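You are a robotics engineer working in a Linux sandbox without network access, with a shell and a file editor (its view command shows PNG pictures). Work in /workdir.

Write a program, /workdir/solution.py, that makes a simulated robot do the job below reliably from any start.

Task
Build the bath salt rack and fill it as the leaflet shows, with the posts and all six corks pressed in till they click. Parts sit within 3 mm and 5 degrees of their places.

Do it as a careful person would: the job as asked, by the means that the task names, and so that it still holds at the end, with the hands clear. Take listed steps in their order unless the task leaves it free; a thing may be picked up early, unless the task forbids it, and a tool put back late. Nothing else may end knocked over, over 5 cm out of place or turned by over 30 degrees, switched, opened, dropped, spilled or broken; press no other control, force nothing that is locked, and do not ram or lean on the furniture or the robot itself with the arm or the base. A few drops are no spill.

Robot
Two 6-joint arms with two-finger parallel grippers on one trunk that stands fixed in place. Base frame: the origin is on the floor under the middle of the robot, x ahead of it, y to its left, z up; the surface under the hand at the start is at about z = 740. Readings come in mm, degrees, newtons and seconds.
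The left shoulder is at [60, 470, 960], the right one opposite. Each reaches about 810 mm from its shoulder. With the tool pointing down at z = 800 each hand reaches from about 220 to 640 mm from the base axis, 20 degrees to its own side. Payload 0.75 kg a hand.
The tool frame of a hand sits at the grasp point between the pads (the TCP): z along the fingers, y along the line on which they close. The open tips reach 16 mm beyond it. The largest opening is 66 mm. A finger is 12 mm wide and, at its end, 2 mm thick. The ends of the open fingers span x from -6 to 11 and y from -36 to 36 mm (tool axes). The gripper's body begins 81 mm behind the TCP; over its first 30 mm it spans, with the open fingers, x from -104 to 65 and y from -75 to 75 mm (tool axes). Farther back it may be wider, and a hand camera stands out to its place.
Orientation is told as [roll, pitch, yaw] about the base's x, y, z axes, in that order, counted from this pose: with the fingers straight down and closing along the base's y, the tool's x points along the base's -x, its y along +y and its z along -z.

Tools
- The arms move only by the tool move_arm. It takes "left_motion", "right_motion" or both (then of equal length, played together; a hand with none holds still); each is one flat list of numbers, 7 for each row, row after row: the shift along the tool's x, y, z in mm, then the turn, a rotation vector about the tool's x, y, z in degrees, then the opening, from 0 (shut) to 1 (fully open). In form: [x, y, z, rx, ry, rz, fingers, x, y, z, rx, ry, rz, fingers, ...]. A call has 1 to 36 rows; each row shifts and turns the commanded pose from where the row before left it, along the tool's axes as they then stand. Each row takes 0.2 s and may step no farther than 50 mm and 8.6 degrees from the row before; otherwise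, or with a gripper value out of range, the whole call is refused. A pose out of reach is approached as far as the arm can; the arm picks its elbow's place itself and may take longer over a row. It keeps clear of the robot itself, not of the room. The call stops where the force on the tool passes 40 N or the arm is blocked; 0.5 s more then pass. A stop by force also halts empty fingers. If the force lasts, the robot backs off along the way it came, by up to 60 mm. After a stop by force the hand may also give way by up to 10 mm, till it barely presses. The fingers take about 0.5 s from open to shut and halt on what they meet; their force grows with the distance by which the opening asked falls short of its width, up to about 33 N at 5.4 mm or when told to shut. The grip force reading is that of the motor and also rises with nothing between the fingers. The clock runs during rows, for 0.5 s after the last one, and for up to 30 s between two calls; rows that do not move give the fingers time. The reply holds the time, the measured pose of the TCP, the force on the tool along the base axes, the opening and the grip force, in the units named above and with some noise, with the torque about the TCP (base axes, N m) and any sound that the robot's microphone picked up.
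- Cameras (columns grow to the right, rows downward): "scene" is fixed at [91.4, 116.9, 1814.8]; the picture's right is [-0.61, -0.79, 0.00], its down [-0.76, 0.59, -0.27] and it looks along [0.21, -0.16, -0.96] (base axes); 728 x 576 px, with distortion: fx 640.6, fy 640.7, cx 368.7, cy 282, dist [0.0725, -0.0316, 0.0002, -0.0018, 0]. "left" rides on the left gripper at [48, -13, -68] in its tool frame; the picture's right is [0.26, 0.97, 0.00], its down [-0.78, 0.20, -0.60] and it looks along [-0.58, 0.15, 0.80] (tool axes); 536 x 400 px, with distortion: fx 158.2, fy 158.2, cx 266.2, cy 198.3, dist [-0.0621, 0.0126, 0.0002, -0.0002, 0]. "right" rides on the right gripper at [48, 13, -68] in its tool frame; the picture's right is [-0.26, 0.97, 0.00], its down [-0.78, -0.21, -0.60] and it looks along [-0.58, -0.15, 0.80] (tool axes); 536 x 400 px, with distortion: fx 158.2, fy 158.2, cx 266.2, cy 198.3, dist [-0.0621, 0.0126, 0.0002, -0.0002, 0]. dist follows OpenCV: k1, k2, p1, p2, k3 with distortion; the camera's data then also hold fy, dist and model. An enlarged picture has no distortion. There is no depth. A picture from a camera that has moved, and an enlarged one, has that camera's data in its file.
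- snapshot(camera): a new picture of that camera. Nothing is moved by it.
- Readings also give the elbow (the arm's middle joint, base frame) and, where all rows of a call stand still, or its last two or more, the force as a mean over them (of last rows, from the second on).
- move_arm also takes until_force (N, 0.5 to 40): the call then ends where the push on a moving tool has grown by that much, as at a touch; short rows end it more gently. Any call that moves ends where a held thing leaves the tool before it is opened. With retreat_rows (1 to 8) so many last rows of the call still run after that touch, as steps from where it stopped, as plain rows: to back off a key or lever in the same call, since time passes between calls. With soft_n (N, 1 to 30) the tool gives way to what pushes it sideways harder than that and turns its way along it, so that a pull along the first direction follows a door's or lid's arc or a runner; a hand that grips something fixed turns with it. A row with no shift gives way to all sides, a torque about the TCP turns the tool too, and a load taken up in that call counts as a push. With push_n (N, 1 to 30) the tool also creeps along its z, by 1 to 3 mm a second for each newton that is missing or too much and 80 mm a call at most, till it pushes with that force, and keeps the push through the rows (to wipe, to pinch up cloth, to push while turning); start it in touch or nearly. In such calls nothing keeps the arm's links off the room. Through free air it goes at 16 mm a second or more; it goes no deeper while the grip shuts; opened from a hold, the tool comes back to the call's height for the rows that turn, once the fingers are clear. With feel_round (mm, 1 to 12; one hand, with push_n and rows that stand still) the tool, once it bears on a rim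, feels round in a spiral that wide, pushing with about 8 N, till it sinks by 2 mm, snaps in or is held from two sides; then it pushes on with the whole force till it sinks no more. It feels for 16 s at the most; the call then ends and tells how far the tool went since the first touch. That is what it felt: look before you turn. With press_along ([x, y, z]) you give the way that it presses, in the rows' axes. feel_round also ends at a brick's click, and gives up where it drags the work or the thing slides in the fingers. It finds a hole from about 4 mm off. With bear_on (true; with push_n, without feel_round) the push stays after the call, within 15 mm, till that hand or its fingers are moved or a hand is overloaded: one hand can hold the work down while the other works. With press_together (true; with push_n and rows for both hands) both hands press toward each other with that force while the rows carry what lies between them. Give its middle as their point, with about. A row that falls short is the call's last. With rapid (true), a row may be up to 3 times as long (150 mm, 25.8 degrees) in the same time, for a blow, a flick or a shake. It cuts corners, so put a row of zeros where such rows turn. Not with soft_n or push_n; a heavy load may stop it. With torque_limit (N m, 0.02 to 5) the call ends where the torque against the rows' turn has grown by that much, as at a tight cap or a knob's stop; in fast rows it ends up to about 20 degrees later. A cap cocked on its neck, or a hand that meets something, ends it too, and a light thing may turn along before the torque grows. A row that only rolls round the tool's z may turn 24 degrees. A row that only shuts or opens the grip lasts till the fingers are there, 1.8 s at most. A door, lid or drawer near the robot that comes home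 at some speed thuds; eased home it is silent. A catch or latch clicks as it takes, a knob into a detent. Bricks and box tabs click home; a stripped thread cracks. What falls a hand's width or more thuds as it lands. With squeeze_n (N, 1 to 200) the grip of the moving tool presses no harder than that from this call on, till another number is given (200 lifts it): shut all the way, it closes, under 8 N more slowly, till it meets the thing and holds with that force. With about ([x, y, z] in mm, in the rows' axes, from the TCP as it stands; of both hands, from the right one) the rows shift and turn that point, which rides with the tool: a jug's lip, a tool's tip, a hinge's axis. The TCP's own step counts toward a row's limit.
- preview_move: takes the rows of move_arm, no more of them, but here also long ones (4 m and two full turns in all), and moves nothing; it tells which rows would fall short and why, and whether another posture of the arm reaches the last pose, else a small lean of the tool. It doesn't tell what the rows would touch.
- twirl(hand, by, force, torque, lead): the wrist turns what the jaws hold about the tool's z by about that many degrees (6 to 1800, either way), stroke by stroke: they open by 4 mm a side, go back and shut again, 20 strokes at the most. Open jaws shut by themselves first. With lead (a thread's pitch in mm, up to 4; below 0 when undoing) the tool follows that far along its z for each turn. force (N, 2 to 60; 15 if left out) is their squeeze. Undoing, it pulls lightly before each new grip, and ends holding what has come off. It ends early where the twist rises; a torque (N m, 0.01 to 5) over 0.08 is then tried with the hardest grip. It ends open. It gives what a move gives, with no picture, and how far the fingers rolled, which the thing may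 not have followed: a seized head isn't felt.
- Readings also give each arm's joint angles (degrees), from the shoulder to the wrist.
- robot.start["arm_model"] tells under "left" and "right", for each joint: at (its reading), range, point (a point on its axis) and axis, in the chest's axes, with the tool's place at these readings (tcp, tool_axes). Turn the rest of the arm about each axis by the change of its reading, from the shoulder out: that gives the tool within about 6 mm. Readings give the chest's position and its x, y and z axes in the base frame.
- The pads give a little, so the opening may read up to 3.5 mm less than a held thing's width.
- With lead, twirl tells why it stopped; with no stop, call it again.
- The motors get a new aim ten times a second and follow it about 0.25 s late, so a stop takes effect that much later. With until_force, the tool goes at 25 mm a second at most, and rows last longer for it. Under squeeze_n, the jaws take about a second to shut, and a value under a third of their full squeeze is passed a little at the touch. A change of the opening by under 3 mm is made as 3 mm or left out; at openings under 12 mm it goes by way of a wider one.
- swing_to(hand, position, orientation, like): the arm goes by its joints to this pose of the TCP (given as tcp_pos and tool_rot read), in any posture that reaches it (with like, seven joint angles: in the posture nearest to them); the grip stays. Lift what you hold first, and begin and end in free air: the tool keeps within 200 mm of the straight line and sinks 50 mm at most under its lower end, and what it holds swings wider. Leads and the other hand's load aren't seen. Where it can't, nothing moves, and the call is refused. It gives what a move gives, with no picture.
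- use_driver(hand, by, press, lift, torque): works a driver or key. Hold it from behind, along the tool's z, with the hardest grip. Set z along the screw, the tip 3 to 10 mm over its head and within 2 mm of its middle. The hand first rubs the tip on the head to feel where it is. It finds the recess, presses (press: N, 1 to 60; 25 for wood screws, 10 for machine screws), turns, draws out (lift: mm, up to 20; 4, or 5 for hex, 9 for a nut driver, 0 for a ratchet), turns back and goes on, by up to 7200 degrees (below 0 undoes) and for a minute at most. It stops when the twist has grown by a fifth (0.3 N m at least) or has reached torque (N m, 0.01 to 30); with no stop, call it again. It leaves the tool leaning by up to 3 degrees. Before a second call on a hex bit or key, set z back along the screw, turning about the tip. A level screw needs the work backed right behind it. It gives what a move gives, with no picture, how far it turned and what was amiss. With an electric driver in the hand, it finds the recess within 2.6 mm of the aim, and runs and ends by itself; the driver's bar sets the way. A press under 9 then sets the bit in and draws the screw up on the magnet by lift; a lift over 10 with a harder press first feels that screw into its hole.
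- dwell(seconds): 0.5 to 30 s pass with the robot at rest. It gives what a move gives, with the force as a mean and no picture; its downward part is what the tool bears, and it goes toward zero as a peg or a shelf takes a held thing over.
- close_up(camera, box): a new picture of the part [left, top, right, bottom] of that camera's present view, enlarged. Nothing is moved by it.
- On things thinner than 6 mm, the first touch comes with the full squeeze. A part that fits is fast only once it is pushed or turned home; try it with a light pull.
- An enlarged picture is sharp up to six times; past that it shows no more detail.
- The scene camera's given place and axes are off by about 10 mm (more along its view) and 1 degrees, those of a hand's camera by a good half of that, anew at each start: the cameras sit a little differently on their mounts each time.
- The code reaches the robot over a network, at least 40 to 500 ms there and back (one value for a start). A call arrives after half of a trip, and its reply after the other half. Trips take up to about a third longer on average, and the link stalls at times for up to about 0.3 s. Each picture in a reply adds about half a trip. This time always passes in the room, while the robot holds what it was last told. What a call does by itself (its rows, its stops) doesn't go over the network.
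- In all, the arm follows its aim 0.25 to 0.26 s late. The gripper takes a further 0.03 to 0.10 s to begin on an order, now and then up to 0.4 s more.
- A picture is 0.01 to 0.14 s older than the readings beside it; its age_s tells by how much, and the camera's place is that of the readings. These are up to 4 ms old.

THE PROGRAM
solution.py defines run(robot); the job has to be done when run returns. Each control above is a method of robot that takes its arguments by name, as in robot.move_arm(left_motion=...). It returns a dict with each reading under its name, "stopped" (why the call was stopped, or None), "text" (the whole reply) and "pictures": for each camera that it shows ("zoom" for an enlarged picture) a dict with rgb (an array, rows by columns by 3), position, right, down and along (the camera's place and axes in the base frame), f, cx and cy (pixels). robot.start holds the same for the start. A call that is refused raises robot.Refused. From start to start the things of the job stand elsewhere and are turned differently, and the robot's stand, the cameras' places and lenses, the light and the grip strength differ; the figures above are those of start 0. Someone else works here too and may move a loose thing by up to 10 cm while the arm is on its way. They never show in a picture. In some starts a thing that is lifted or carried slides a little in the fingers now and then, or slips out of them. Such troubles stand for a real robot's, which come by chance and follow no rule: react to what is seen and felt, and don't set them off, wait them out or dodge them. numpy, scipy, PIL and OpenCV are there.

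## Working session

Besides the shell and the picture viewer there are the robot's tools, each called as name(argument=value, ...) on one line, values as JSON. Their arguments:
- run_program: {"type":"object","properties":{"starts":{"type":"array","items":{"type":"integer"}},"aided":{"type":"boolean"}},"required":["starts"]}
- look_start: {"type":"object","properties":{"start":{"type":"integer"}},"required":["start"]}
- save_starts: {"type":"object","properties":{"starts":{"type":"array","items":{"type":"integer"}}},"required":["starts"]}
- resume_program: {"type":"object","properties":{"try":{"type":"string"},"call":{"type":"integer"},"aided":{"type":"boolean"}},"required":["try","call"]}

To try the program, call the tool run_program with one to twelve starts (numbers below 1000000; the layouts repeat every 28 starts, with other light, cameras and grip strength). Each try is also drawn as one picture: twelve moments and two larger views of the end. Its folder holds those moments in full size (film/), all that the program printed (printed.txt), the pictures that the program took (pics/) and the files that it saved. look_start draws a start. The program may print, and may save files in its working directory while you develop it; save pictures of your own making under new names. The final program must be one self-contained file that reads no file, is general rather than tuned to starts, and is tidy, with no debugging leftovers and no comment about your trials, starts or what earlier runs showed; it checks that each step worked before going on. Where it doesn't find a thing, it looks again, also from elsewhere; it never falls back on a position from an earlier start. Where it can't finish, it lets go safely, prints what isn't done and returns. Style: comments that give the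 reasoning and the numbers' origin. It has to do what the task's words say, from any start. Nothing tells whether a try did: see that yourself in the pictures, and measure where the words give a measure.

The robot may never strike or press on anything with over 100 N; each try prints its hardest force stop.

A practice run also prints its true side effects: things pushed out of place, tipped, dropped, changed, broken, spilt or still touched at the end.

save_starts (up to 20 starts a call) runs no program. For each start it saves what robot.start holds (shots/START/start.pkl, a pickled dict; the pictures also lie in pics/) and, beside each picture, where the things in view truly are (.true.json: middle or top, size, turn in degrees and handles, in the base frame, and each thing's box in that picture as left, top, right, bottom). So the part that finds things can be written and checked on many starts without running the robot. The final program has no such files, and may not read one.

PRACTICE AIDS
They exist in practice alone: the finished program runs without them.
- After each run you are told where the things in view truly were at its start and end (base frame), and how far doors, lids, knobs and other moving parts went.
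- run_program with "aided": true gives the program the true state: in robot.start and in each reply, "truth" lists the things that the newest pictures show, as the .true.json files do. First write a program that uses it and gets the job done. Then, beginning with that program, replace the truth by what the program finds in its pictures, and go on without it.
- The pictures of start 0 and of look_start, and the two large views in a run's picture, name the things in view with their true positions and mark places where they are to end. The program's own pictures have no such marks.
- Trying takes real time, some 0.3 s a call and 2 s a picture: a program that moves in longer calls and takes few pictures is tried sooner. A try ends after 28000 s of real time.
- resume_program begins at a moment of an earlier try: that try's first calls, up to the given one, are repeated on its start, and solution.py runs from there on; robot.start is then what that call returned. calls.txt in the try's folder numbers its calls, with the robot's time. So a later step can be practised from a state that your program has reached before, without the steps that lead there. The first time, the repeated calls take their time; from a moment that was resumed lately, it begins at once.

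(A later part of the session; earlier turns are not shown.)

```bash
cd /workdir && cat src/65_survey.py
```

```text
# ----------------------------------------------------------------------------------------------
# Finding things.
# ----------------------------------------------------------------------------------------------
def around(thing, margin):
    """The corners of a box round a thing, for framing it."""
    points = apply(thing.T, thing.shape.fixed[:, 0])
    return lattice(np.c_[points.min(axis=0) - margin, points.max(axis=0) + margin], 1e3)


def stock_of(board):
    """What a board holds in places of its own.  Each is checked before it is taken."""
    if board.kind == 'tube board':
        return [Thing('tube', board.T @ pose((x, y, PLATE)), board) for x, y in TUBE_HOLES]
    if board.kind == 'cork board':
        return ([Thing('post', board.T @ pose((x, y, CORK_STRIP_TOP - POST_LOW)), board) for x, y in POST_HOLES]
                + [Thing('rail', board.T @ pose(RAIL_ON_BOARD), board)])
    return []


class Scout:
    # Points to look at, within the arms' reach: for a board (mirrored for the right one) and for the foot.
    LOOKOUTS = {'tube board': [(420, 280), (480, 160), (380, 380), (520, 300)],
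                'cork board': [(420, -280), (480, -160), (380, -380), (520, -300)],
                'foot': [(440, -60), (440, 60), (380, -120), (380, 120), (500, -120), (500, 120)]}
    # Views for loose corks: a point on the cork board, and the tool's azimuth and tilt.
    CORK_VIEWS = [((-50, 20), 0, 15), ((-30, 110), 40, 20), ((70, 0), 0, 0), ((-40, -150), -20, 10),
                  ((-40, 260), 40, 15), ((60, 200), 40, 10), ((-60, 380), 50, 25)]

    def __init__(self, world):
        self.world = world
        self.wood = np.array([0.2, 0.35, 5.2])  # the boards' tint and log brightness, till the right camera has seen them

    def park(self, hand):
        """Takes a hand out of the other's way, in front of its own shoulder.  A load stays upright."""
        T = tool_pose((260, hand.sign * 500, 1040), 0, 0)
        if hand.held:
            R = turn(-heading(hand.T[:, 2] - 0.2 * hand.T[:, 0]) * Z) @ hand.T[:3, :3]
            T = pose(T[:3, 3] + (60 + hand.link.hand * R[0, 2]) * X, R)
        if norm(difference(T, hand.T)[:3]) > 40:
            self.world.travel(hand, T)

    def make_way(self, hand):
        self.park(self.world.hands[hand is self.world.left])

    def face(self, hand, point, distance, azimuth=0, tilt=10):
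        """Takes an empty hand's camera to that distance from a point, which it then sees beside the fingers.

        They leave the view free from 16 degrees behind the tool's axis to 28 degrees ahead of it.
        """
        options = []
        for a in azimuth + np.arange(-40, 41, 20):
            for t in range(0, 55, 5):
                eye = point - distance * tool_pose(point, a, t + 6)[:3, 2]
                T = tool_pose(eye, a, t) @ pose(-hand.mount[:3, 3])
                options.append((hand.awkwardness(T) + abs(a - azimuth) / 40 + abs(t - tilt) / 15, T))
        for cost, T in sorted(options, key=lambda option: option[0]):
            if cost < np.inf and not hand.held and self.world.clearance(hand, T, FULL_OPENING) > 25:
                self.make_way(hand)
                hand.opening = FULL_OPENING
                self.world.travel(hand, T)
                return True
        return False

    # ---- the big things

    def prepare(self):
        """Raises both hands clear of the table, and measures their cameras' places."""
        for hand in self.world.hands:
            hand.run(hand.swing(hand.T, tool_pose((300, hand.sign * 300, 1120), 0, 15)))
        for hand in self.world.hands:
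            for tilt in (0, 25, 10):
                if hand.calibrate_camera():
                    break
                hand.run(hand.swing(hand.T, tool_pose((300, hand.sign * (300 + 4 * tilt), 1100), 0, tilt)))

    def find_big(self, kind):
        """Searches for a board or the foot from one lookout after another, and measures it from close by."""
        world, base = self.world, self.world.the(kind)
        if base is None:
            base = Thing(kind, pose(-1000 * Z))
            world.things += [base] + stock_of(base)
        for x, y in self.LOOKOUTS[kind]:
            hand, side = world.left if y > 0 else world.right, np.sign(y) * (kind != 'foot')
            if not self.face(hand, np.array([x, y, TABLE_Z]), 450, 0, 15):
                continue
            picture = hand.picture()
            others = [thing for thing in world.things if thing.kind in ON_TABLE and thing is not base]
            score, T = spot_slab(picture, kind, range(-40, 41, 4) if side else range(-90, 90, 4), others, side)
            trace('spot', kind, float(score), T[:2, 3], heading(T[:, 0]))
            if score < 0.35:
                continue
            world.spotted(hand, base, T @ pose(R=turn(180 * Z * (T[:3, 0] @ base.T[:3, 0] < 0))))
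            if world.locate(hand, [picture], base, 0.45) and self.face(hand, base.middle, 330):
                picture = hand.picture(around(base, 15))
                if world.locate(hand, [picture], base, 0.55) and (side or self._turn_label(picture, base)):
                    return picture
        raise Trouble(f'the {kind} is not to be found')

    def compare_arms(self):
        """Lets both hands see the foot, which ties what the one has measured to the other's."""
        foot = self.world.the('foot')
        for hand in self.world.hands:
            if self.face(hand, foot.middle, 330, -30 * hand.sign):
                if not self.world.locate(hand, [hand.picture(around(foot, 40))], foot):
                    raise Lost(foot)

    def _turn_label(self, picture, foot):
        """Turns the bare foot's frame round if its white label lies at +x.  Its wood is 0.7 more tinted."""
        if self.world.family(foot) != [foot]:
            return True
        tints = []
        for x in (-26, 26):
            pixels = picture.project(apply(foot.T, [(x, y, FOOT_SIZE[2]) for y in range(-36, 37, 2)]))
            seen = picture.shows(pixels)
            tints.append(np.median(picture.sample(picture.tint, pixels)[seen].sum(axis=1)) if seen.sum() > 12 else np.nan)
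        if tints[0] > tints[1]:
            foot.T = foot.T @ pose(R=turn(180 * Z))
        return abs(tints[0] - tints[1]) > 0.3

    def name_tubes(self, picture):
        """Gives each tube its salt's name, looking from right above those that this picture doesn't show."""
        world, tubes = self.world, self.world.all('tube')
        hues = [salt_hue(picture, tube, world.things) for tube in tubes]
        for i, tube in list(enumerate(tubes)) * 2:
            if hues[i] is None and self.face(world.left, tube.at(0, 0, TUBE_LENGTH), 220, -20, 5):
                picture = world.left.picture(around(tube.on, 15))
                if world.locate(world.left, [picture], tube.on):
                    hues = [salt_hue(picture, t, world.things) if hue is None else hue for t, hue in zip(tubes, hues)]
        if None in hues:
            raise Trouble('the colours of the salts are not seen')
        misses = np.abs(wrap(np.subtract.outer(hues, list(HUES.values()))))
        trace('hues', np.array(hues))
        for i, k in zip(*linear_sum_assignment(misses ** 2)):
            tubes[i].name = list(HUES)[k] + ' tube'

    def find_edge(self):
        world, board = self.world, self.world.the('cork board')
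        for x, y in ((-120, 200), (-160, 100), (-200, 0), (-260, 0)):
            if self.face(world.right, board.at(x, y, 0), 330, 0, 5):
                picture = world.right.picture()
                edge = front_edge(picture) if world.locate(world.right, [picture], board) else None
                if edge is not None:
                    world.edge = inverse(board.T) @ edge
                    return
        raise Trouble("the table's edge is not to be found")

    # ---- corks

    def loose_corks(self):
        """Those on the table count as sitting on the cork board too, since they are measured from it."""
        return [cork for cork in self.world.all('cork') if cork.on is self.world.the('cork board')]

    def _clues(self, point, distance, azimuth, tilt, reach):
        """Goes to look at a point, and returns what a picture of so many mm round it says, if anything."""
        world, hand, board = self.world, self.world.right, self.world.the('cork board')
        if not self.face(hand, point, distance, azimuth, tilt):
            return None
        try:
            picture = world.look(hand, board, point + lattice([(-reach, reach)] * 2 + [(0, 0)], 1e3))[-1]
        except Lost:
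            return None
        clues = Clues(picture, world.things, self.wood)
        self.wood = clues.wood
        return clues

    def find_corks(self):
        """Forgets the loose corks and searches for them anew, view by view, until all six are known."""
        world, board, views = self.world, self.world.the('cork board'), []
        world.things = world.besides(self.loose_corks())
        for (x, y), azimuth, tilt in self.CORK_VIEWS:
            before = board.T
            clues = self._clues(board.at(x, y, 10), 330, azimuth, tilt, 170)
            for old in views:
                old.picture.T = board.T @ inverse(before) @ old.picture.T
            views += [clues] if clues else []
            tried = []
            while len(views) > 1 and len(world.all('cork')) < 6 and len(tried) < 16:
                blobs = [(size, near) for view in views for size, near in view.blobs()
                         if size > 2.5 and all(norm(near - old) > 9 for old in tried) and near[2] < TABLE_Z + 70
                         and world.on_table(near) > -8 and world.room_behind(near[None])[0] > 5]
                if not blobs:
                    break
                tried.append(max(blobs, key=lambda blob: blob[0])[1])
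                merit, cork = identify_cork(views, world.things, tried[-1])
                if merit > 1.0:
                    trace('CORK', merit, cork.middle, angle_between(cork.axis, Z), heading(cork.axis))
                    cork.on, cork.sure = board, merit > 1.7 and cork.axis[2] > 0.995
                    world.things.append(cork)
                    for view in views:
                        view.explain([cork])
            if len(world.all('cork')) == 6:
                break
        for view in views: show(view.picture, world.all('cork'), world.besides(world.all('cork')), 'corks')

    def examine(self, cork):
        """Makes sure from close by how a cork lies."""
        world, board = self.world, self.world.the('cork board')
        near, views = apply(inverse(board.T), cork.middle), []
        world.things.remove(cork)
        for azimuth in (-25, 35):
            before = board.T
            clues = self._clues(board.at(*near), 190, azimuth, 15, 75)
            for old in views:
                old.picture.T = board.T @ inverse(before) @ old.picture.T
            views += [clues] if clues else []
        record('examine', self, views, board.at(*near))
        merit, found = identify_cork(views, world.things, board.at(*near)) if views else (0, None)
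        if merit < 1.0:
            raise Lost(cork)
        cork.T, cork.sure = found.T, True
        world.things.append(cork)
        trace('EXAMINED', merit, cork.middle, angle_between(cork.axis, Z), heading(cork.axis))
        show(views[-1].picture, [cork], world.besides([cork]), 'examined')

    def free_spot(self):
        """A point on the cork board's far side from the rack, with nothing but table 5 cm round it."""
        world, hand, board = self.world, self.world.right, self.world.the('cork board')
        for tilt in (5, 20):
            if self.face(hand, board.at(-30, -200, 0), 300, 0, tilt):
                picture = hand.picture()
                if world.locate(hand, [picture], board):
                    table = from_above(picture, TABLE_Z)[1]
                    for x, y in ((x, y) for y in (-200, -270, -340) for x in (-70, 0, 70)):
                        spot = board.at(x, y, 0)
                        if np.mean(table[np.linalg.norm((GRID - spot)[..., :2], axis=-1) < 50]) > 0.97:
                            return np.array([x, y, 0.0])
        raise Trouble('there is no free spot on the table')
```

```bash
cd /workdir && cat src/10_geom.py src/20_shapes.py
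```

```text
import numpy as np
import cv2
from scipy.optimize import linear_sum_assignment
from scipy.spatial import ConvexHull

# ----------------------------------------------------------------------------------------------
# Geometry.  Poses are 4 x 4 matrices; lengths are in mm, angles in degrees unless said otherwise.
# ----------------------------------------------------------------------------------------------
X, Y, Z = np.eye(3)
inverse = np.linalg.inv
FINGERS_DOWN = np.diag([-1.0, 1.0, -1.0])       # the tool's axes at roll = pitch = yaw = 0


def norm(v):
    return float(np.linalg.norm(v))


def unit(v):
    return np.asarray(v, float) / np.maximum(np.linalg.norm(v, axis=-1, keepdims=True), 1e-9)


def wrap(angle, period=360.0):
    return (angle + period / 2) % period - period / 2


def turn(vector):
    """Rotation matrix of a rotation vector in degrees."""
    return cv2.Rodrigues(np.radians(np.asarray(vector, float)))[0]


def turn_of(R):
    """Rotation vector, in degrees, of a rotation matrix."""
    return np.degrees(cv2.Rodrigues(np.ascontiguousarray(R[:3, :3]))[0].ravel())


def turn_between(a, b):
    """The least rotation that takes direction a to direction b."""
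    axis = np.cross(a, b)
    return turn(unit(axis) * np.degrees(np.arctan2(norm(axis), np.dot(a, b))))


def angle_between(a, b):
    return float(np.degrees(np.arctan2(norm(np.cross(a, b)), np.dot(a, b))))


def heading(v):
    return float(np.degrees(np.arctan2(v[1], v[0])))


def toward(azimuth):
    return np.array([np.cos(np.radians(azimuth)), np.sin(np.radians(azimuth)), 0.0])


def pose(p=(0, 0, 0), R=None):
    T = np.eye(4)
    T[:3, 3] = p
    if R is not None:
        T[:3, :3] = R
    return T


def apply(T, points):
    return np.asarray(points, float) @ T[:3, :3].T + T[:3, 3]


def shifted(T, by):
    return pose(by) @ T


def turned_about(R, point):
    return pose(point - R @ point, R)


def nudged(T, step):
    """T shifted by step[:3] and turned about its own origin by step[3:], both in the outer frame."""
    return pose(T[:3, 3] + step[:3], turn(step[3:]) @ T[:3, :3])


def difference(A, B):
    """The step that nudges B onto A."""
    return np.r_[A[:3, 3] - B[:3, 3], turn_of(A[:3, :3] @ B[:3, :3].T)]


def tool_pose(p, azimuth, tilt):
    """The tool at p with its jaws level, its fingers leaning by tilt from straight down toward azimuth."""
    return pose(p, turn(azimuth * Z) @ turn(-tilt * Y) @ FINGERS_DOWN)


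def lattice(ranges, step):
    """Points on the faces of a box."""
    grid = np.stack(np.meshgrid(*[np.linspace(a, b, int(np.ceil((b - a) / step)) + 1) for a, b in ranges]), -1)
    grid = grid.reshape(-1, 3)
    return grid[np.any((grid == grid.min(axis=0)) | (grid == grid.max(axis=0)), axis=1)]


# ----------------------------------------------------------------------------------------------
# The things.  Sizes are those of the kit, measured in enlarged pictures.  Flat things have their
# origin under their middle and their y along their length; round ones have it at their lower end.
# ----------------------------------------------------------------------------------------------
TABLE_Z = 740.0
FOOT_SIZE = (76.0, 262.0, 19.5)
RAIL_SIZE = (42.0, 262.0, 10.0)
POST_Y = (120.0, -120.0)
PITCH = 36.0
TUBE_Y = (90.0, 54.0, 18.0, -18.0, -54.0, -90.0)     # left to right, seen from the label (at -x)
# The leaflet's order of the salts, with each one's place on the colour wheel.
HUES = {'red': 0, 'orange': 30, 'yellow': 55, 'green': 115, 'blue': 205, 'purple': 275}
TUBE_HOLE_R, PEG_HOLE_R, CORK_HOLE_R = 12.75, 4.45, 9.55
POST_R, PEG_R, POST_LOW, POST_HIGH, POST_LENGTH = 8.0, 4.0, 11.0, 66.0, 84.0
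TUBE_R, TUBE_LENGTH, SALT_LEVEL = 12.0, 110.0, 91.0
CORK_R, PLUG_R, PLUG_LENGTH, CORK_LENGTH = 13.0, 9.2, 11.0, 24.0
PLATE = 7.0                                     # thickness of both boards
CORK_STRIP_TOP, TUBE_STRIP_TOP, RAIL_REST = 21.0, 33.0, 19.3
CORK_HOLES = [(x, y) for x in (-70.0, -10.0) for y in (100.0, 40.0, -20.0)]
POST_HOLES = [(-70.0, -90.0), (-10.0, -90.0)]
RAIL_ON_BOARD = (67.0, 0.0, RAIL_REST)
TUBE_HOLES = [(x, y) for x in (-45.0, 45.0) for y in (80.0, 0.0, -80.0)]
ON_TABLE = ('foot', 'cork board', 'tube board')
SPACING = 3.0                                   # between the points at which edges are looked for


class Shape:
    """A thing's solids (for hiding and collisions) and its edges (for finding it in pictures)."""

    def __init__(self):
        self.boxes, self.drums = [], []
        self.fixed = np.zeros((0, 4, 3))        # per edge point: place, tangent, both faces' normals
        self.height = 0.0

    @property
    def radius(self):
        """Of a ball round the middle that holds it."""
        flat = max([norm(np.abs(m[:2]) + h[:2]) for m, h in self.boxes] + [drum[3] for drum in self.drums])
        return np.hypot(flat, self.height / 2)

    def _edge(self, points, tangents, first, second):
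        rows = np.stack(np.broadcast_arrays(points, tangents, first, second), axis=1)
        self.fixed = np.concatenate([self.fixed, rows])

    def line(self, a, b, first, second):
        a, b = np.asarray(a, float), np.asarray(b, float)
        n = max(2, int(norm(b - a) / SPACING))
        self._edge(a + (np.arange(n)[:, None] + 0.5) / n * (b - a), unit(b - a), first, second)
        return self

    def circle(self, x, y, z, radius, cap, wall=1.0):
        """The edge between a face with normal cap * z and a wall that faces out (1) or in (-1)."""
        a = np.linspace(0, 2 * np.pi, int(max(16, 3 * radius)), endpoint=False)
        out = np.c_[np.cos(a), np.sin(a), 0 * a]
        self._edge((x, y, z) + radius * out, np.cross(Z, out), cap * Z, wall * out)
        return self

    def box(self, x, y, z, size, edges=True):
        half = np.array(size) / 2
        middle = np.array([x, y, z + half[2]])
        self.boxes.append((middle, half))
        self.height = max(self.height, z + size[2])
        for i in range(3 * edges):
            along, a, b = np.roll(np.eye(3), -i, axis=0)
            for first in (a, -a):
                for second in (b, -b):
                    corner = middle + half * (first + second)
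                    self.line(corner - half * along, corner + half * along, first, second)
        return self

    def drum(self, low, high, radius, low_radius=None, caps=(-1, 1)):
        low_radius = low_radius or radius
        self.drums.append((low, high, low_radius, radius))
        self.height = max(self.height, high)
        for cap in caps:
            self.circle(0, 0, high if cap > 0 else low, radius if cap > 0 else low_radius, cap)
        return self

    def edges(self, eye):
        """The edge points that face the eye: place, tangent, the way out, and whether an outline."""
        place, tangent, first, second = self.fixed.transpose(1, 0, 2)
        facing = [np.sum((eye - place) * n, axis=1) > 0 for n in (first, second)]
        keep = facing[0] | facing[1]
        parts = [(place[keep], tangent[keep], (first + second)[keep], (facing[0] ^ facing[1])[keep])]
        away = norm(eye[:2])
        for low, high, low_radius, radius in self.drums:
            if away > 1.05 * max(radius, low_radius):
                n = int(np.clip((high - low) / 2, 4, 24))
                s = (np.arange(n)[:, None] + 0.5) / n
                for side in (1, -1):
                    out = toward(heading(eye) + side * np.degrees(np.arccos(radius / away)))
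                    a, b = low * Z + low_radius * out, high * Z + radius * out
                    parts.append((a + s * (b - a), 0 * s + unit(b - a), 0 * s + out, np.ones(n, bool)))
        return [np.concatenate(column) for column in zip(*parts)]

    def hit(self, eye, rays, grow=0.0):
        """For each ray eye + t * ray, the t at which it first meets a solid, or infinity."""
        first = np.full(len(rays), np.inf)
        rays = np.where(np.abs(rays) < 1e-9, 1e-9, rays)
        spans = []
        for middle, half in self.boxes:
            a, b = (middle - half - grow - eye) / rays, (middle + half + grow - eye) / rays
            spans.append((np.minimum(a, b).max(axis=1), np.maximum(a, b).min(axis=1)))
        for low, high, low_radius, radius in self.drums:
            flat = np.sum(rays[:, :2] ** 2, axis=1)
            near = -(rays[:, :2] @ eye[:2]) / flat
            room = near ** 2 - (eye[:2] @ eye[:2] - ((radius + low_radius) / 2 + grow) ** 2) / flat
            half = np.where(room > 0, np.sqrt(np.abs(room)), -1.0)
            a, b = (low - grow - eye[2]) / rays[:, 2], (high + grow - eye[2]) / rays[:, 2]
            spans.append((np.maximum(near - half, np.minimum(a, b)), np.minimum(near + half, np.maximum(a, b))))
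        for enter, leave in spans:
            first = np.where((enter < leave) & (enter > 0), np.minimum(first, enter), first)
        return first

    def distance(self, points):
        """How far each point lies outside the solids (negative inside)."""
        gaps = [np.abs(points - middle) - half for middle, half in self.boxes]
        for low, high, _, radius in self.drums:
            gaps.append(np.c_[np.hypot(points[:, 0], points[:, 1]) - radius,
                              np.abs(points[:, 2] - (low + high) / 2) - (high - low) / 2])
        return np.min([np.linalg.norm(np.maximum(g, 0), axis=1) + np.minimum(g.max(axis=1), 0)
                       for g in gaps], axis=0)


def holed_bar(size):
    shape = Shape().box(0, 0, 0, size)
    for y in TUBE_Y + POST_Y:
        shape.circle(0, y, size[2], TUBE_HOLE_R if y in TUBE_Y else PEG_HOLE_R, 1, -1)
    return shape


def cork_board():
    shape = Shape().box(0, 0, 0, (200, 266, PLATE))
    for x, _ in POST_HOLES:
        shape.box(x, 5, PLATE, (36, 234, CORK_STRIP_TOP - PLATE))
    for x, y in CORK_HOLES:
        shape.circle(x, y, CORK_STRIP_TOP, CORK_HOLE_R, 1, -1)
    for y in (72, -72):
        shape.box(RAIL_ON_BOARD[0], y, PLATE, (54, 10, RAIL_REST - PLATE), edges=False)
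    return shape


def tube_board():
    shape = Shape().box(0, 0, 0, (200, 262, PLATE))
    for x in (-45, 45):
        shape.box(x, 0, PLATE, (44, 220, TUBE_STRIP_TOP - PLATE))
    return shape


SHAPES = {
    'foot': holed_bar(FOOT_SIZE),
    'rail': holed_bar(RAIL_SIZE),
    'cork board': cork_board(),
    'tube board': tube_board(),
    'post': Shape().drum(0, POST_LOW, PEG_R, caps=(-1,)).drum(POST_LOW, POST_HIGH, POST_R)
                   .drum(POST_HIGH, POST_LENGTH - 4, PEG_R, caps=()).drum(POST_LENGTH - 4, POST_LENGTH, 3.0, PEG_R, caps=()),
    'tube': Shape().drum(0, TUBE_LENGTH, TUBE_R, caps=(1,)).circle(0, 0, TUBE_LENGTH, TUBE_R - 2, 1, -1)
                   .circle(0, 0, 1.5, TUBE_R, -1),                        # its lower edge is rounded
    'cork': Shape().drum(0, PLUG_LENGTH, PLUG_R, 8.5, caps=(-1,)).drum(PLUG_LENGTH, CORK_LENGTH, CORK_R, caps=(-1,))
                   .circle(0, 0, CORK_LENGTH - 0.4, CORK_R - 0.5, 1),     # its top edge is rounded
}


def flat_pose(x, y, yaw, z=TABLE_Z):
    return pose((x, y, z), turn(yaw * Z))


class Thing:
    def __init__(self, kind, T, on=None, name=None, shape=None):
        self.kind, self.name, self.T = kind, name or kind, T
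        self.on = on                            # the big thing that it sits on, if any
        self.shape = shape or SHAPES[kind]
        self.sure = True                        # whether it is known well enough how it lies

    def at(self, x, y, z):
        return apply(self.T, (x, y, z))

    @property
    def axis(self):
        return self.T[:3, 2]

    @property
    def middle(self):
        return self.at(0, 0, self.shape.height / 2)



class Seat:
    """A place on a big thing.  mouths: how far above it a part is when its end meets each hole on its way."""

    def __init__(self, base, local, mouths=(), tube=None, cost=0.0):
        self.base, self.local, self.mouths, self.tube, self.cost = base, local, mouths, tube, cost
        self.hover = max(mouths, default=5) + 20            # the height from which it is looked at
        self.part, self.clicked, self.done = None, False, False

    @property
    def T(self):
        if self.tube:                           # a cork goes where its tube's rim is, which has some play
            return pose(self.tube.at(0, 0, TUBE_LENGTH - PLUG_LENGTH), self.base.T[:3, :3])
        return self.base.T @ self.local
```

```bash
cd /workdir && cat src/30_vision.py src/35_search.py
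```

```text
# ----------------------------------------------------------------------------------------------
# Seeing.  A thing is found by laying its edges on those of a picture.
# ----------------------------------------------------------------------------------------------
class Picture:
    def __init__(self, data):
        self.rgb = np.asarray(data['rgb'], np.float32)
        self.size = np.array(self.rgb.shape[1::-1])
        self.focal = np.array([data['f'], data.get('fy', data['f'])])
        self.centre = np.array([data['cx'], data['cy']])
        self.dist = np.asarray(data.get('dist', np.zeros(5)), float)
        self.whole = self.dist.any()                            # an enlarged picture has no distortion
        axes = np.linalg.svd(np.c_[data['right'], data['down'], data['along']])
        self.T = pose(data['position'], axes[0] @ axes[2])      # corrected by whoever knows better
        self.blind = np.zeros(self.rgb.shape[:2], np.float32)   # 1 where the fingers are
        self.smooth = cv2.GaussianBlur(self.rgb, (0, 0), 0.9)
        # The tint, red over green and green over blue, is much the same in light and in shadow.
        # The 12 keeps the grain of dark places out of it.
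        self.tint = -np.diff(np.log(self.smooth + 12), axis=2)
        layers = np.dstack([self.smooth, self.tint[..., 0]])
        self.slopes = [cv2.Sobel(layers, -1, dx, 1 - dx, ksize=3) / 8 for dx in (1, 0)]
        self.light = cv2.GaussianBlur(self.rgb.mean(axis=2), (0, 0), 3.0) + 12

    @property
    def eye(self):
        return self.T[:3, 3]

    def project(self, points):
        """Pixels of points; far outside the picture for those that lie behind or beside the lens."""
        p = (np.asarray(points, float) - self.eye) @ self.T[:3, :3]
        x, y = np.moveaxis(p[..., :2] / np.maximum(p[..., 2:], 1e-3), -1, 0)
        k1, k2, p1, p2, k3 = self.dist
        r2 = np.minimum(x * x + y * y, 1.5 * np.sum((self.size / 2 / self.focal) ** 2))
        radial = 1 + r2 * (k1 + r2 * (k2 + r2 * k3))
        bent = np.stack([x * radial + 2 * p1 * x * y + p2 * (r2 + 2 * x * x),
                         y * radial + 2 * p2 * x * y + p1 * (r2 + 2 * y * y)], axis=-1)
        return np.where(p[..., 2:] > 5, np.clip(bent * self.focal + self.centre, -9e3, 9e3), -9e3)

    def rays(self, pixels):
        K = np.array([[self.focal[0], 0, self.centre[0]], [0, self.focal[1], self.centre[1]], [0, 0, 1]])
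        flat = cv2.undistortPoints(np.asarray(pixels, float).reshape(-1, 1, 2), K, self.dist)[:, 0]
        return np.c_[flat, np.ones(len(flat))] @ self.T[:3, :3].T

    @staticmethod
    def sample(layer, pixels, outside=0.0):
        grid = np.asarray(pixels, np.float32)
        flat = grid if grid.ndim == 3 else grid.reshape(-1, 1, 2)
        out = cv2.remap(layer, flat, None, cv2.INTER_LINEAR, borderValue=(outside,) * 4)
        return out.reshape(grid.shape[:-1] + layer.shape[2:])

    def shows(self, pixels, margin=3):
        inside = np.all((pixels > margin) & (pixels < self.size - 1 - margin), axis=-1)
        return inside & (self.sample(self.blind, pixels) < 0.5)


def first_hit(things, eye, rays, grow=0.0):
    first = np.full(len(rays), np.inf)
    for thing in things:
        first = np.minimum(first, thing.shape.hit(apply(inverse(thing.T), eye), rays @ thing.T[:3, :3], grow))
    return first


class Edges:
    """The edge points of some things that a picture should show, and what it shows around them."""

    def __init__(self, picture, things, others):
        self.picture, parts, eye = picture, [], picture.eye
        for thing in things:
            place, tangent, out, outline = thing.shape.edges(apply(inverse(thing.T), eye))
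            R = thing.T[:3, :3].T
            parts.append((apply(thing.T, place), tangent @ R, out @ R, outline,
                          (place[:, 2] < 0.1) & (thing.kind in ON_TABLE)))
        place, tangent, out, outline, low = [np.concatenate(column) for column in zip(*parts)]
        pixels = picture.project(place)
        keep = picture.shows(pixels) if len(place) else np.zeros(0, bool)
        rays = place[keep] - eye
        keep[keep] = (first_hit(things, eye, rays, -0.3) > 0.995) & (first_hit(others, eye, rays, 0.5) > 0.98)
        self.place, self.pixels, self.count = place[keep], pixels[keep], int(keep.sum())
        along = picture.project(self.place + 0.1 * tangent[keep]) - self.pixels
        # Points that crowd together in the picture tell no more than one in every three pixels.
        self.weight = np.minimum(1, np.linalg.norm(along, axis=1) * 10 * SPACING / 3)
        # An edge that lies on the table is lost in its own shadow: good to search by, but not to measure.
        self.weight *= np.where(low[keep], 0.15, 1.0)
        self.normal = unit(along) @ np.array([[0.0, 1], [-1, 0]])
        outward = picture.project(self.place + 0.1 * out[keep]) - self.pixels
        self.normal *= np.where(np.sum(outward * self.normal, axis=1) < 0, -1, 1)[:, None]
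        beyond = self.place + 1.5 * unit(out[keep]) - eye
        self.on_table = outline[keep] & np.isinf(first_hit(list(things) + list(others), eye, beyond))

    def jacobian(self, pivot):
        """Pixels across each edge per mm of shift and per degree of turn about the pivot."""
        shift = np.stack([np.sum((self.picture.project(self.place + 0.1 * axis) - self.pixels) * self.normal, axis=1)
                          for axis in np.eye(3)], axis=1) * 10
        return np.c_[shift, np.radians(np.cross(self.place - pivot, shift))]

    def profiles(self, offsets):
        """At these offsets across each edge: the slope along it, and how much of an edge it is (0..1)."""
        picture = self.picture
        grid = self.pixels[:, None] + offsets[None, :, None] * self.normal[:, None]
        gx, gy = [picture.sample(layer, grid) for layer in picture.slopes]
        nx, ny = self.normal[:, 0, None, None], self.normal[:, 1, None, None]
        across, along = gx * nx + gy * ny, gy * nx - gx * ny
        slope = np.linalg.norm(across[..., :3], axis=-1)
        clean = np.maximum(slope - 1.5 * np.linalg.norm(along[..., :3], axis=-1), 0)
        contrast = clean / picture.sample(picture.light, grid, 255.0)
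        reddening = np.maximum(across[..., 3] - 1.5 * np.abs(along[..., 3]), 0)
        # Half marks go to a slope of 4 % of the brightness a pixel, about four times the grain.
        strength = contrast ** 2 / (contrast ** 2 + 0.04 ** 2)
        to_red = reddening ** 2 / (reddening ** 2 + 0.06 ** 2)
        strength = np.where(self.on_table[:, None], 0.5 * strength + 0.5 * to_red, strength)
        seen = picture.shows(grid, 1)
        return slope * seen, strength * seen

    def nearest(self, reach):
        """Offset and strength of the best edge within reach of each point."""
        offsets = np.arange(-reach - 0.5, reach + 0.6, 0.5)
        slope, strength = self.profiles(offsets)
        before, here, after = slope[:, :-2], slope[:, 1:-1], slope[:, 2:]
        strength = np.where((here > before) & (here >= after), strength[:, 1:-1], 0)
        best = np.argmax(strength * np.exp(-(offsets[1:-1] / reach) ** 2), axis=1)
        a, b, c, strength = [v[np.arange(self.count), best] for v in (before, here, after, strength)]
        return offsets[best + 1] + 0.25 * np.clip((c - a) / np.maximum(2 * b - a - c, 1e-6), -1, 1), strength


class Fit:
    """Moves things as one rigid body until their edges lie on those of the pictures.

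    spread: the doubt about their pose, as a 6 x 6 matrix whose columns are one-sigma steps about the pivot.
    The things get their new poses; move is the rigid motion that they made, match the share of
    their edges that was found, and doubt what is left of the spread, as a covariance.
    """
    random = np.random.default_rng(0)

    def __init__(self, pictures, things, others, pivot, spread, search=True):
        self.pictures, self.things, self.others = pictures, things, others
        self.pivot, self.spread = np.asarray(pivot, float), spread
        self.began = [thing.T for thing in things]
        self.state = np.zeros(spread.shape[1])
        self.move, self.match, self.count = np.eye(4), 0.0, 0
        self.doubt = spread @ spread.T
        scatter = np.eye(len(self.state))
        for _ in range(4 * search):
            scatter = self._search(scatter)
            if scatter is None:
                break
        for reach in (3.0, 2.5, 2.0, 1.5, 1.5):
            self._polish(reach)

    def _set(self, state):
        self.state = state
        self.move = nudged(pose(self.pivot), self.spread @ state) @ pose(-self.pivot)
        for thing, T in zip(self.things, self.began):
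            thing.T = self.move @ T

    def _edges(self):
        views = [e for e in (Edges(p, self.things, self.others) for p in self.pictures) if e.count]
        if sum(e.count for e in views) < 10:
            return [], None, None
        pivot = apply(self.move, self.pivot)
        return (views, np.concatenate([e.jacobian(pivot) for e in views]) @ self.spread,
                np.concatenate([e.weight for e in views]))

    def _search(self, scatter):
        """Tries many poses at once on the edge profiles and narrows down round the best of them."""
        views, J, weight = self._edges()
        if not views:
            return None
        sway = np.sqrt(np.mean(np.sum((J @ scatter) ** 2, axis=1)))
        if sway < 1.0:
            return None
        reach = int(min(80, 3 * sway + 4))
        profile = np.concatenate([e.profiles(np.arange(-reach, reach + 1.0))[1] for e in views])
        some = self.random.choice(len(J), min(len(J), 300), replace=False, p=weight / weight.sum())
        J, profile, mean = J[some], profile[some].astype(np.float32), np.zeros(len(self.state))
        for _ in range(2):
            # The profiles are widened to the gaps between the trials, so that none falls through.
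            width = max(1.0, 0.25 * np.sqrt(np.mean(np.sum((J @ scatter) ** 2, axis=1))))
            wide = cv2.dilate(profile, np.ones((1, 2 * int(width / 2) + 1), np.uint8))
            wide = np.pad(cv2.GaussianBlur(wide, (2 * int(2 * width) + 1, 1), 0.7 * width), ((0, 0), (1, 1)))
            trials = mean + self.random.standard_normal((3000, len(mean))) @ scatter.T
            column = np.clip(np.rint(trials @ J.T).astype(int) + reach + 1, 0, 2 * reach + 2)
            score = wide[np.arange(len(J)), column].mean(axis=1)
            score -= 0.004 * np.sum((self.state + trials) ** 2, axis=1)
            best = trials[np.argsort(-score)[:30]]
            mean = best[:6].mean(axis=0)
            scatter = np.linalg.cholesky((best - mean).T @ (best - mean) / len(best) + 0.03 * scatter @ scatter.T)
        self._set(self.state + mean)
        return scatter

    def _polish(self, reach):
        views, J, weight = self._edges()
        if not views:
            self.match = self.count = 0
            return
        offset, strength = [np.concatenate(v) for v in zip(*[e.nearest(reach) for e in views])]
        step = np.zeros(len(self.state))
        for _ in range(4):
            miss = offset - J @ step
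            # Neighbours share their errors, so each point counts as if it were off by a whole pixel.
            w = weight * strength / (1 + (miss / (0.4 * reach)) ** 2) ** 2
            H = J.T @ (J * w[:, None]) + np.eye(len(step))
            step = np.linalg.solve(H, J.T @ (w * offset) - self.state)
        self._set(self.state + step)
        self.count = float(weight.sum())
        self.match = float(np.sum(weight * (strength > 0.25) * (np.abs(miss) < 1.0)) / self.count)
        self.doubt = self.spread @ np.linalg.inv(H) @ self.spread.T


# ----------------------------------------------------------------------------------------------
# Searching by colour, for things whose place isn't known well enough to go by their edges.
# ----------------------------------------------------------------------------------------------
CELL = 4.0
GRID = np.stack(np.meshgrid(np.arange(100, 820, CELL), np.arange(-760, 760, CELL), [0.0], indexing='ij'), -1)[:, :, 0]


def ramp(value, low, high):
    return np.clip((value - low) / (high - low), 0, 1)


def from_above(picture, z):
    """The picture laid flat on the grid at that height: how much each cell looks like wood, and like the table.

    The table's red over green exceeds its green over blue by about 1; wood has 0.3 to 0.7 of both.
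    """
    points = GRID + z * Z
    pixels = picture.project(points)
    seen = picture.shows(pixels) & (unit(picture.eye - points)[..., 2] > 0.5)
    red, yellow = np.moveaxis(picture.sample(picture.tint, pixels), -1, 0)
    table = ramp(red - yellow, 0.25, 0.55)
    return seen * ramp(yellow, -0.1, 0.3) * (1 - table), seen * table


def spot_slab(picture, kind, yaws, taken, side=0):
    """The flat pose at which a wooden slab of that kind fits best: wood within, table around, nothing taken."""
    half = SHAPES[kind].boxes[0][1]
    wood, table = from_above(picture, TABLE_Z + 2 * half[2])
    for thing in taken:
        middle, size = thing.shape.boxes[0]
        wood[np.all(np.abs(apply(inverse(thing.T), GRID) - middle)[..., :2] < size[:2] + 4, axis=-1)] = 0
    steps = np.arange(-46, 47) * CELL
    offsets, best = np.stack(np.meshgrid(steps, steps, [0.0], indexing='ij'), -1)[:, :, 0], (-1.0, None)
    for yaw in yaws:
        outside = np.max(np.abs(offsets @ turn(yaw * Z))[..., :2] - half[:2], axis=-1)
        inner, ring = outside < -2, (outside > 2) & (outside < 20)
        score = cv2.filter2D(wood - table, -1, inner / inner.sum() - ring / ring.sum(), borderType=cv2.BORDER_CONSTANT) / 2
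        score[side * GRID[..., 1] < 0] = -1
        if score.max() > best[0]:
            best = score.max(), flat_pose(*GRID.reshape(-1, 3)[score.argmax(), :2], yaw)
    return best


def front_edge(picture):
    """A pose on the table's front edge, facing inward, from where the red begins; None if little of it is seen."""
    table = from_above(picture, TABLE_Z)[1]
    seen = picture.shows(picture.project(GRID + TABLE_Z * Z))
    red = cv2.erode((table > 0.5).astype(np.uint8), np.ones((2, 3)), anchor=(1, 0)) > 0
    first, columns = red.argmax(axis=0), np.arange(red.shape[1])
    before = np.maximum(first - 3, 0)
    good = red.any(axis=0) & seen[before, columns] & (first > 3)
    x, y = GRID[first, columns][good, :2].T - np.array([[CELL / 2], [0]])
    good = np.abs(y - picture.eye[1]) < 300
    if good.sum() < 40:
        return None
    x, y = x[good], y[good]
    slope = min(np.arange(-0.2, 0.2, 0.005), key=lambda b: np.mean(np.minimum(np.abs(x - b * y - np.median(x - b * y)), 6)))
    start = np.median(x - slope * y)
    return flat_pose(start, 0, -heading((1, slope))) if np.sum(np.abs(x - slope * y - start) < 5) > 35 else None


def floor_map(things, corner, size):
    """The height of whatever is highest, for each square millimetre of a patch of the table."""
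    cells = np.stack(np.meshgrid(np.arange(size), np.arange(size), [0.0], indexing='ij'), -1).reshape(-1, 3)
    eye = np.r_[corner[:2] + size / 2, 1e5]
    depth = first_hit(things, eye, cells + (*corner[:2], TABLE_Z) - eye)
    return (eye[2] + np.minimum(depth, 1) * (TABLE_Z - eye[2])).reshape(size, size)


def strip_points(board):
    """Points on the tops of a board's two strips."""
    return np.concatenate([apply(board.T, middle + half * lattice([(-0.8, 0.8), (-0.9, 0.9), (1, 1)], 0.05))
                           for middle, half in board.shape.boxes[1:3]])


def wood_colour(picture, colour, things):
    """The median colour of the boards' pale wood in a picture, or None if they are out of view."""
    points = np.concatenate([strip_points(thing) for thing in things if thing.kind.endswith('board')])
    pixels = picture.project(points)
    seen = picture.shows(pixels) & (first_hit(things, picture.eye, points - picture.eye) > 0.99)
    return np.median(picture.sample(colour, pixels)[seen], axis=0) if seen.sum() > 60 else None


def salt_hue(picture, tube, things):
    """The hue of a tube's salt, which shows its true colour only through the mouth; None if that is hidden."""
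    points = apply(tube.T, [(x, y, SALT_LEVEL) for x in range(-8, 9) for y in range(-8, 9) if np.hypot(x, y) <= 8])
    mouth = points + (picture.eye - points) * (TUBE_LENGTH - SALT_LEVEL) / (picture.eye - points)[:, 2:]
    pixels, wood = picture.project(points), wood_colour(picture, picture.tint, things)
    seen = picture.shows(pixels) & (np.linalg.norm(mouth - tube.at(0, 0, TUBE_LENGTH), axis=1) < 8.5)
    if seen.sum() < 20 or wood is None:
        return None
    # Under white light the wood's tint is 0.2 and 0.35; what differs from that is the camera's cast.
    red, yellow = np.median(picture.sample(picture.tint, pixels)[seen], axis=0) - wood + (0.2, 0.35)
    return heading((red + yellow / 2, 0.866 * yellow))


class Clues:
    """How much each pixel of a picture looks like a cork's head and like its plug, from -1 to 1.

    All is counted from the boards' pale wood, which takes the camera's colour cast and exposure out.
    A head is 0.1 redder than that wood, 0.1 less yellow and 0.55 darker; a plug is much like the wood.
    """

    def __init__(self, picture, things, wood):
        """wood: its colour in an earlier picture, for one that shows none."""
        self.picture = picture
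        colour = np.dstack([picture.tint, np.log(picture.smooth.mean(axis=2) + 12)])
        seen = wood_colour(picture, colour, things)
        self.wood = wood if seen is None else seen
        red, yellow, light = np.moveaxis(colour - self.wood, -1, 0)
        table, bright = ramp(red - yellow, 0.5, 0.75), ramp(light, -0.32, -0.15)
        head = (ramp(red - yellow, 0.07, 0.15) * ramp(red, -0.02, 0.04) * ramp(yellow, -0.3, -0.22)
                * ramp(light, -1.6, -1.3) * (1 - bright) * (1 - table))
        plug = (1 - ramp(red - yellow, 0.25, 0.45)) * ramp(light, -0.75, -0.3) * (1 - head)
        # Shaded wood, a head's side and a plug in its head's shadow look alike, and count for little.
        self.head = (1.15 * head - 0.15 - 0.85 * np.maximum(table, bright)).astype(np.float32)
        self.plug = (plug - np.maximum(table, 0.4 * head)).astype(np.float32)
        self.depth = None
        self.explain(things)

    def explain(self, things):
        """Notes how far along each pixel's ray the first known thing is, and which pixels show a cork."""
        picture, step = self.picture, 2
        columns, rows = [np.arange(step / 2 - 0.5, n, step) for n in picture.size]
        rays = unit(picture.rays(np.stack(np.meshgrid(columns, rows), axis=-1)))
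        solid, cork = [cv2.resize(np.minimum(hit, 5e3).reshape(len(rows), -1).astype(np.float32), tuple(picture.size),
                                  interpolation=cv2.INTER_NEAREST)
                       for hit in (first_hit(things, picture.eye, rays),
                                   first_hit([t for t in things if t.kind in ('cork', 'post', 'tube')], picture.eye, rays, 1.5))]
        self.depth = solid if self.depth is None else np.minimum(self.depth, solid)
        self.head[cork < 5e3] = np.minimum(self.head[cork < 5e3], 0)
        self.plug[solid < 5e3] = np.minimum(self.plug[solid < 5e3], 0)

    def blobs(self):
        """The places and areas (mm^2) of patches that look like part of a cork's head."""
        picture, found = self.picture, []
        mask = cv2.morphologyEx(((self.head > 0.2) & (picture.blind < 0.1)).astype(np.uint8), cv2.MORPH_OPEN, np.ones((3, 3)))
        thickness = cv2.distanceTransform(mask, cv2.DIST_L2, 3)
        for row, column in np.argwhere((thickness >= cv2.dilate(thickness, np.ones((15, 15)))) & (thickness > 1.9)):
            ray = picture.rays([column, row])[0]
            if unit(ray)[2] < -0.4:
                reach = min(self.depth[row, column] / norm(ray), (TABLE_Z - picture.eye[2]) / ray[2]) + 17 / ray[2]
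                found.append((thickness[row, column] * reach / picture.focal[0], picture.eye + reach * ray))
        return found

    def score(self, shape, R, places):
        """For a cork turned by R at each of the places: the area (mm^2) that speaks for it, less that against."""
        picture, middle = self.picture, places.mean(axis=0) + R[:, 2] * shape.height / 2
        along = unit(middle - picture.eye)
        steps = np.arange(-shape.radius, shape.radius, 2.0)
        sheet = np.stack(np.meshgrid(steps, steps, [0.0]), -1).reshape(-1, 3) @ turn_between(Z, along).T
        eye, rays = (picture.eye - places.mean(axis=0)) @ R, (middle + sheet - picture.eye) @ R
        hit = shape.hit(eye, rays)
        skin = eye + rays[hit < np.inf] * hit[hit < np.inf, None]
        points = places[:, None] + skin @ R.T
        pixels = picture.project(points)
        seen = picture.shows(pixels) & (picture.sample(self.depth, pixels) > np.linalg.norm(points - picture.eye, axis=-1) - 3)
        likeness = np.where(skin[:, 2] > PLUG_LENGTH - 0.01, picture.sample(self.head, pixels), picture.sample(self.plug, pixels))
        return 4 * np.sum(seen * likeness, axis=1), 4 * np.sum(seen, axis=1)


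# A cork rests on its plug, on its head, on its head's side, or on the rims of both, which tips it by 22 degrees.
CORK_RESTS = [np.eye(3), turn(180 * X)] + [turn(a * Z) @ turn(tilt * Y) for tilt in (90, 68) for a in range(0, 360, 20)]


def guess_cork(clues, things, near):
    """The resting poses near a point that best explain the pictures: area for, area seen, pose; best first."""
    shape, reach, guesses = SHAPES['cork'], 36, []
    floor = floor_map(things, near - reach, 2 * reach + 1)
    steps = np.arange(-12, 13, 2.0)
    shifts = np.stack(np.meshgrid(steps, steps, [0.0]), -1).reshape(-1, 3)
    for R in CORK_RESTS:
        rim = (shape.fixed[::2, 0] - 17.5 * Z) @ R.T
        cells = np.clip(np.rint(shifts[:, None, :2] + 0.95 * rim[:, :2] + reach).astype(int), 0, 2 * reach)
        heights = np.max(floor[cells[..., 0], cells[..., 1]] - rim[:, 2], axis=1)
        places = np.c_[near[:2] + shifts[:, :2], heights] - 17.5 * R[:, 2]
        if R[2, 2] > 0.99:
            holes = [board.at(x, y, CORK_STRIP_TOP - PLUG_LENGTH) for board in things if board.kind == 'cork board'
                     for x, y in CORK_HOLES]
            places = np.array([hole for hole in holes if norm((hole - near)[:2]) < 20] + list(places))
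        good, seen = np.sum([clue.score(shape, R, places) for clue in clues], axis=0)
        guesses.append((good.max(), seen[good.argmax()], pose(places[good.argmax()], R)))
    return sorted(guesses, key=lambda guess: -guess[0])


def identify_cork(clues, things, near):
    """The cork near a point and its merit: about 2 for a clear one, under 0.9 for other things.

    The best few guesses are fitted by their edges, which decide.
    """
    best, tested, guesses = (0.0, None), [], guess_cork(clues, things, near)
    if guesses[0][0] < max(100, 0.15 * guesses[0][1]):
        return best
    for good, _, T in guesses:
        # Lying guesses come in dozens; only the few best and unlike ones are worth a fit.
        if abs(T[2, 2]) < 0.9 and (len(tested) > 3 or good < 100 or any(angle_between(T[:3, 2], axis) < 50 for axis in tested)):
            continue
        tested.append(T[:3, 2])
        cork, lying = Thing('cork', T), abs(T[2, 2]) < 0.9
        fit = Fit([clue.picture for clue in clues], [cork], things, cork.middle,
                  np.diag([1.5, 1.5, 1.0, 6, 6, 10] if lying else [2.5, 2.5, 1.0, 4, 4, 0.1]))
        good, seen = np.sum([clue.score(cork.shape, cork.T[:3, :3], cork.T[None, :3, 3]) for clue in clues], axis=0)[:, 0]
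        merit = good / max(seen, 300) + 1.5 * fit.match * min(1, fit.count / 30)
        trace('    guess', angle_between(cork.axis, Z), heading(cork.axis), good, seen, fit.match, fit.count, merit)
        if merit > best[0]:
            best = merit, cork
    return best
```

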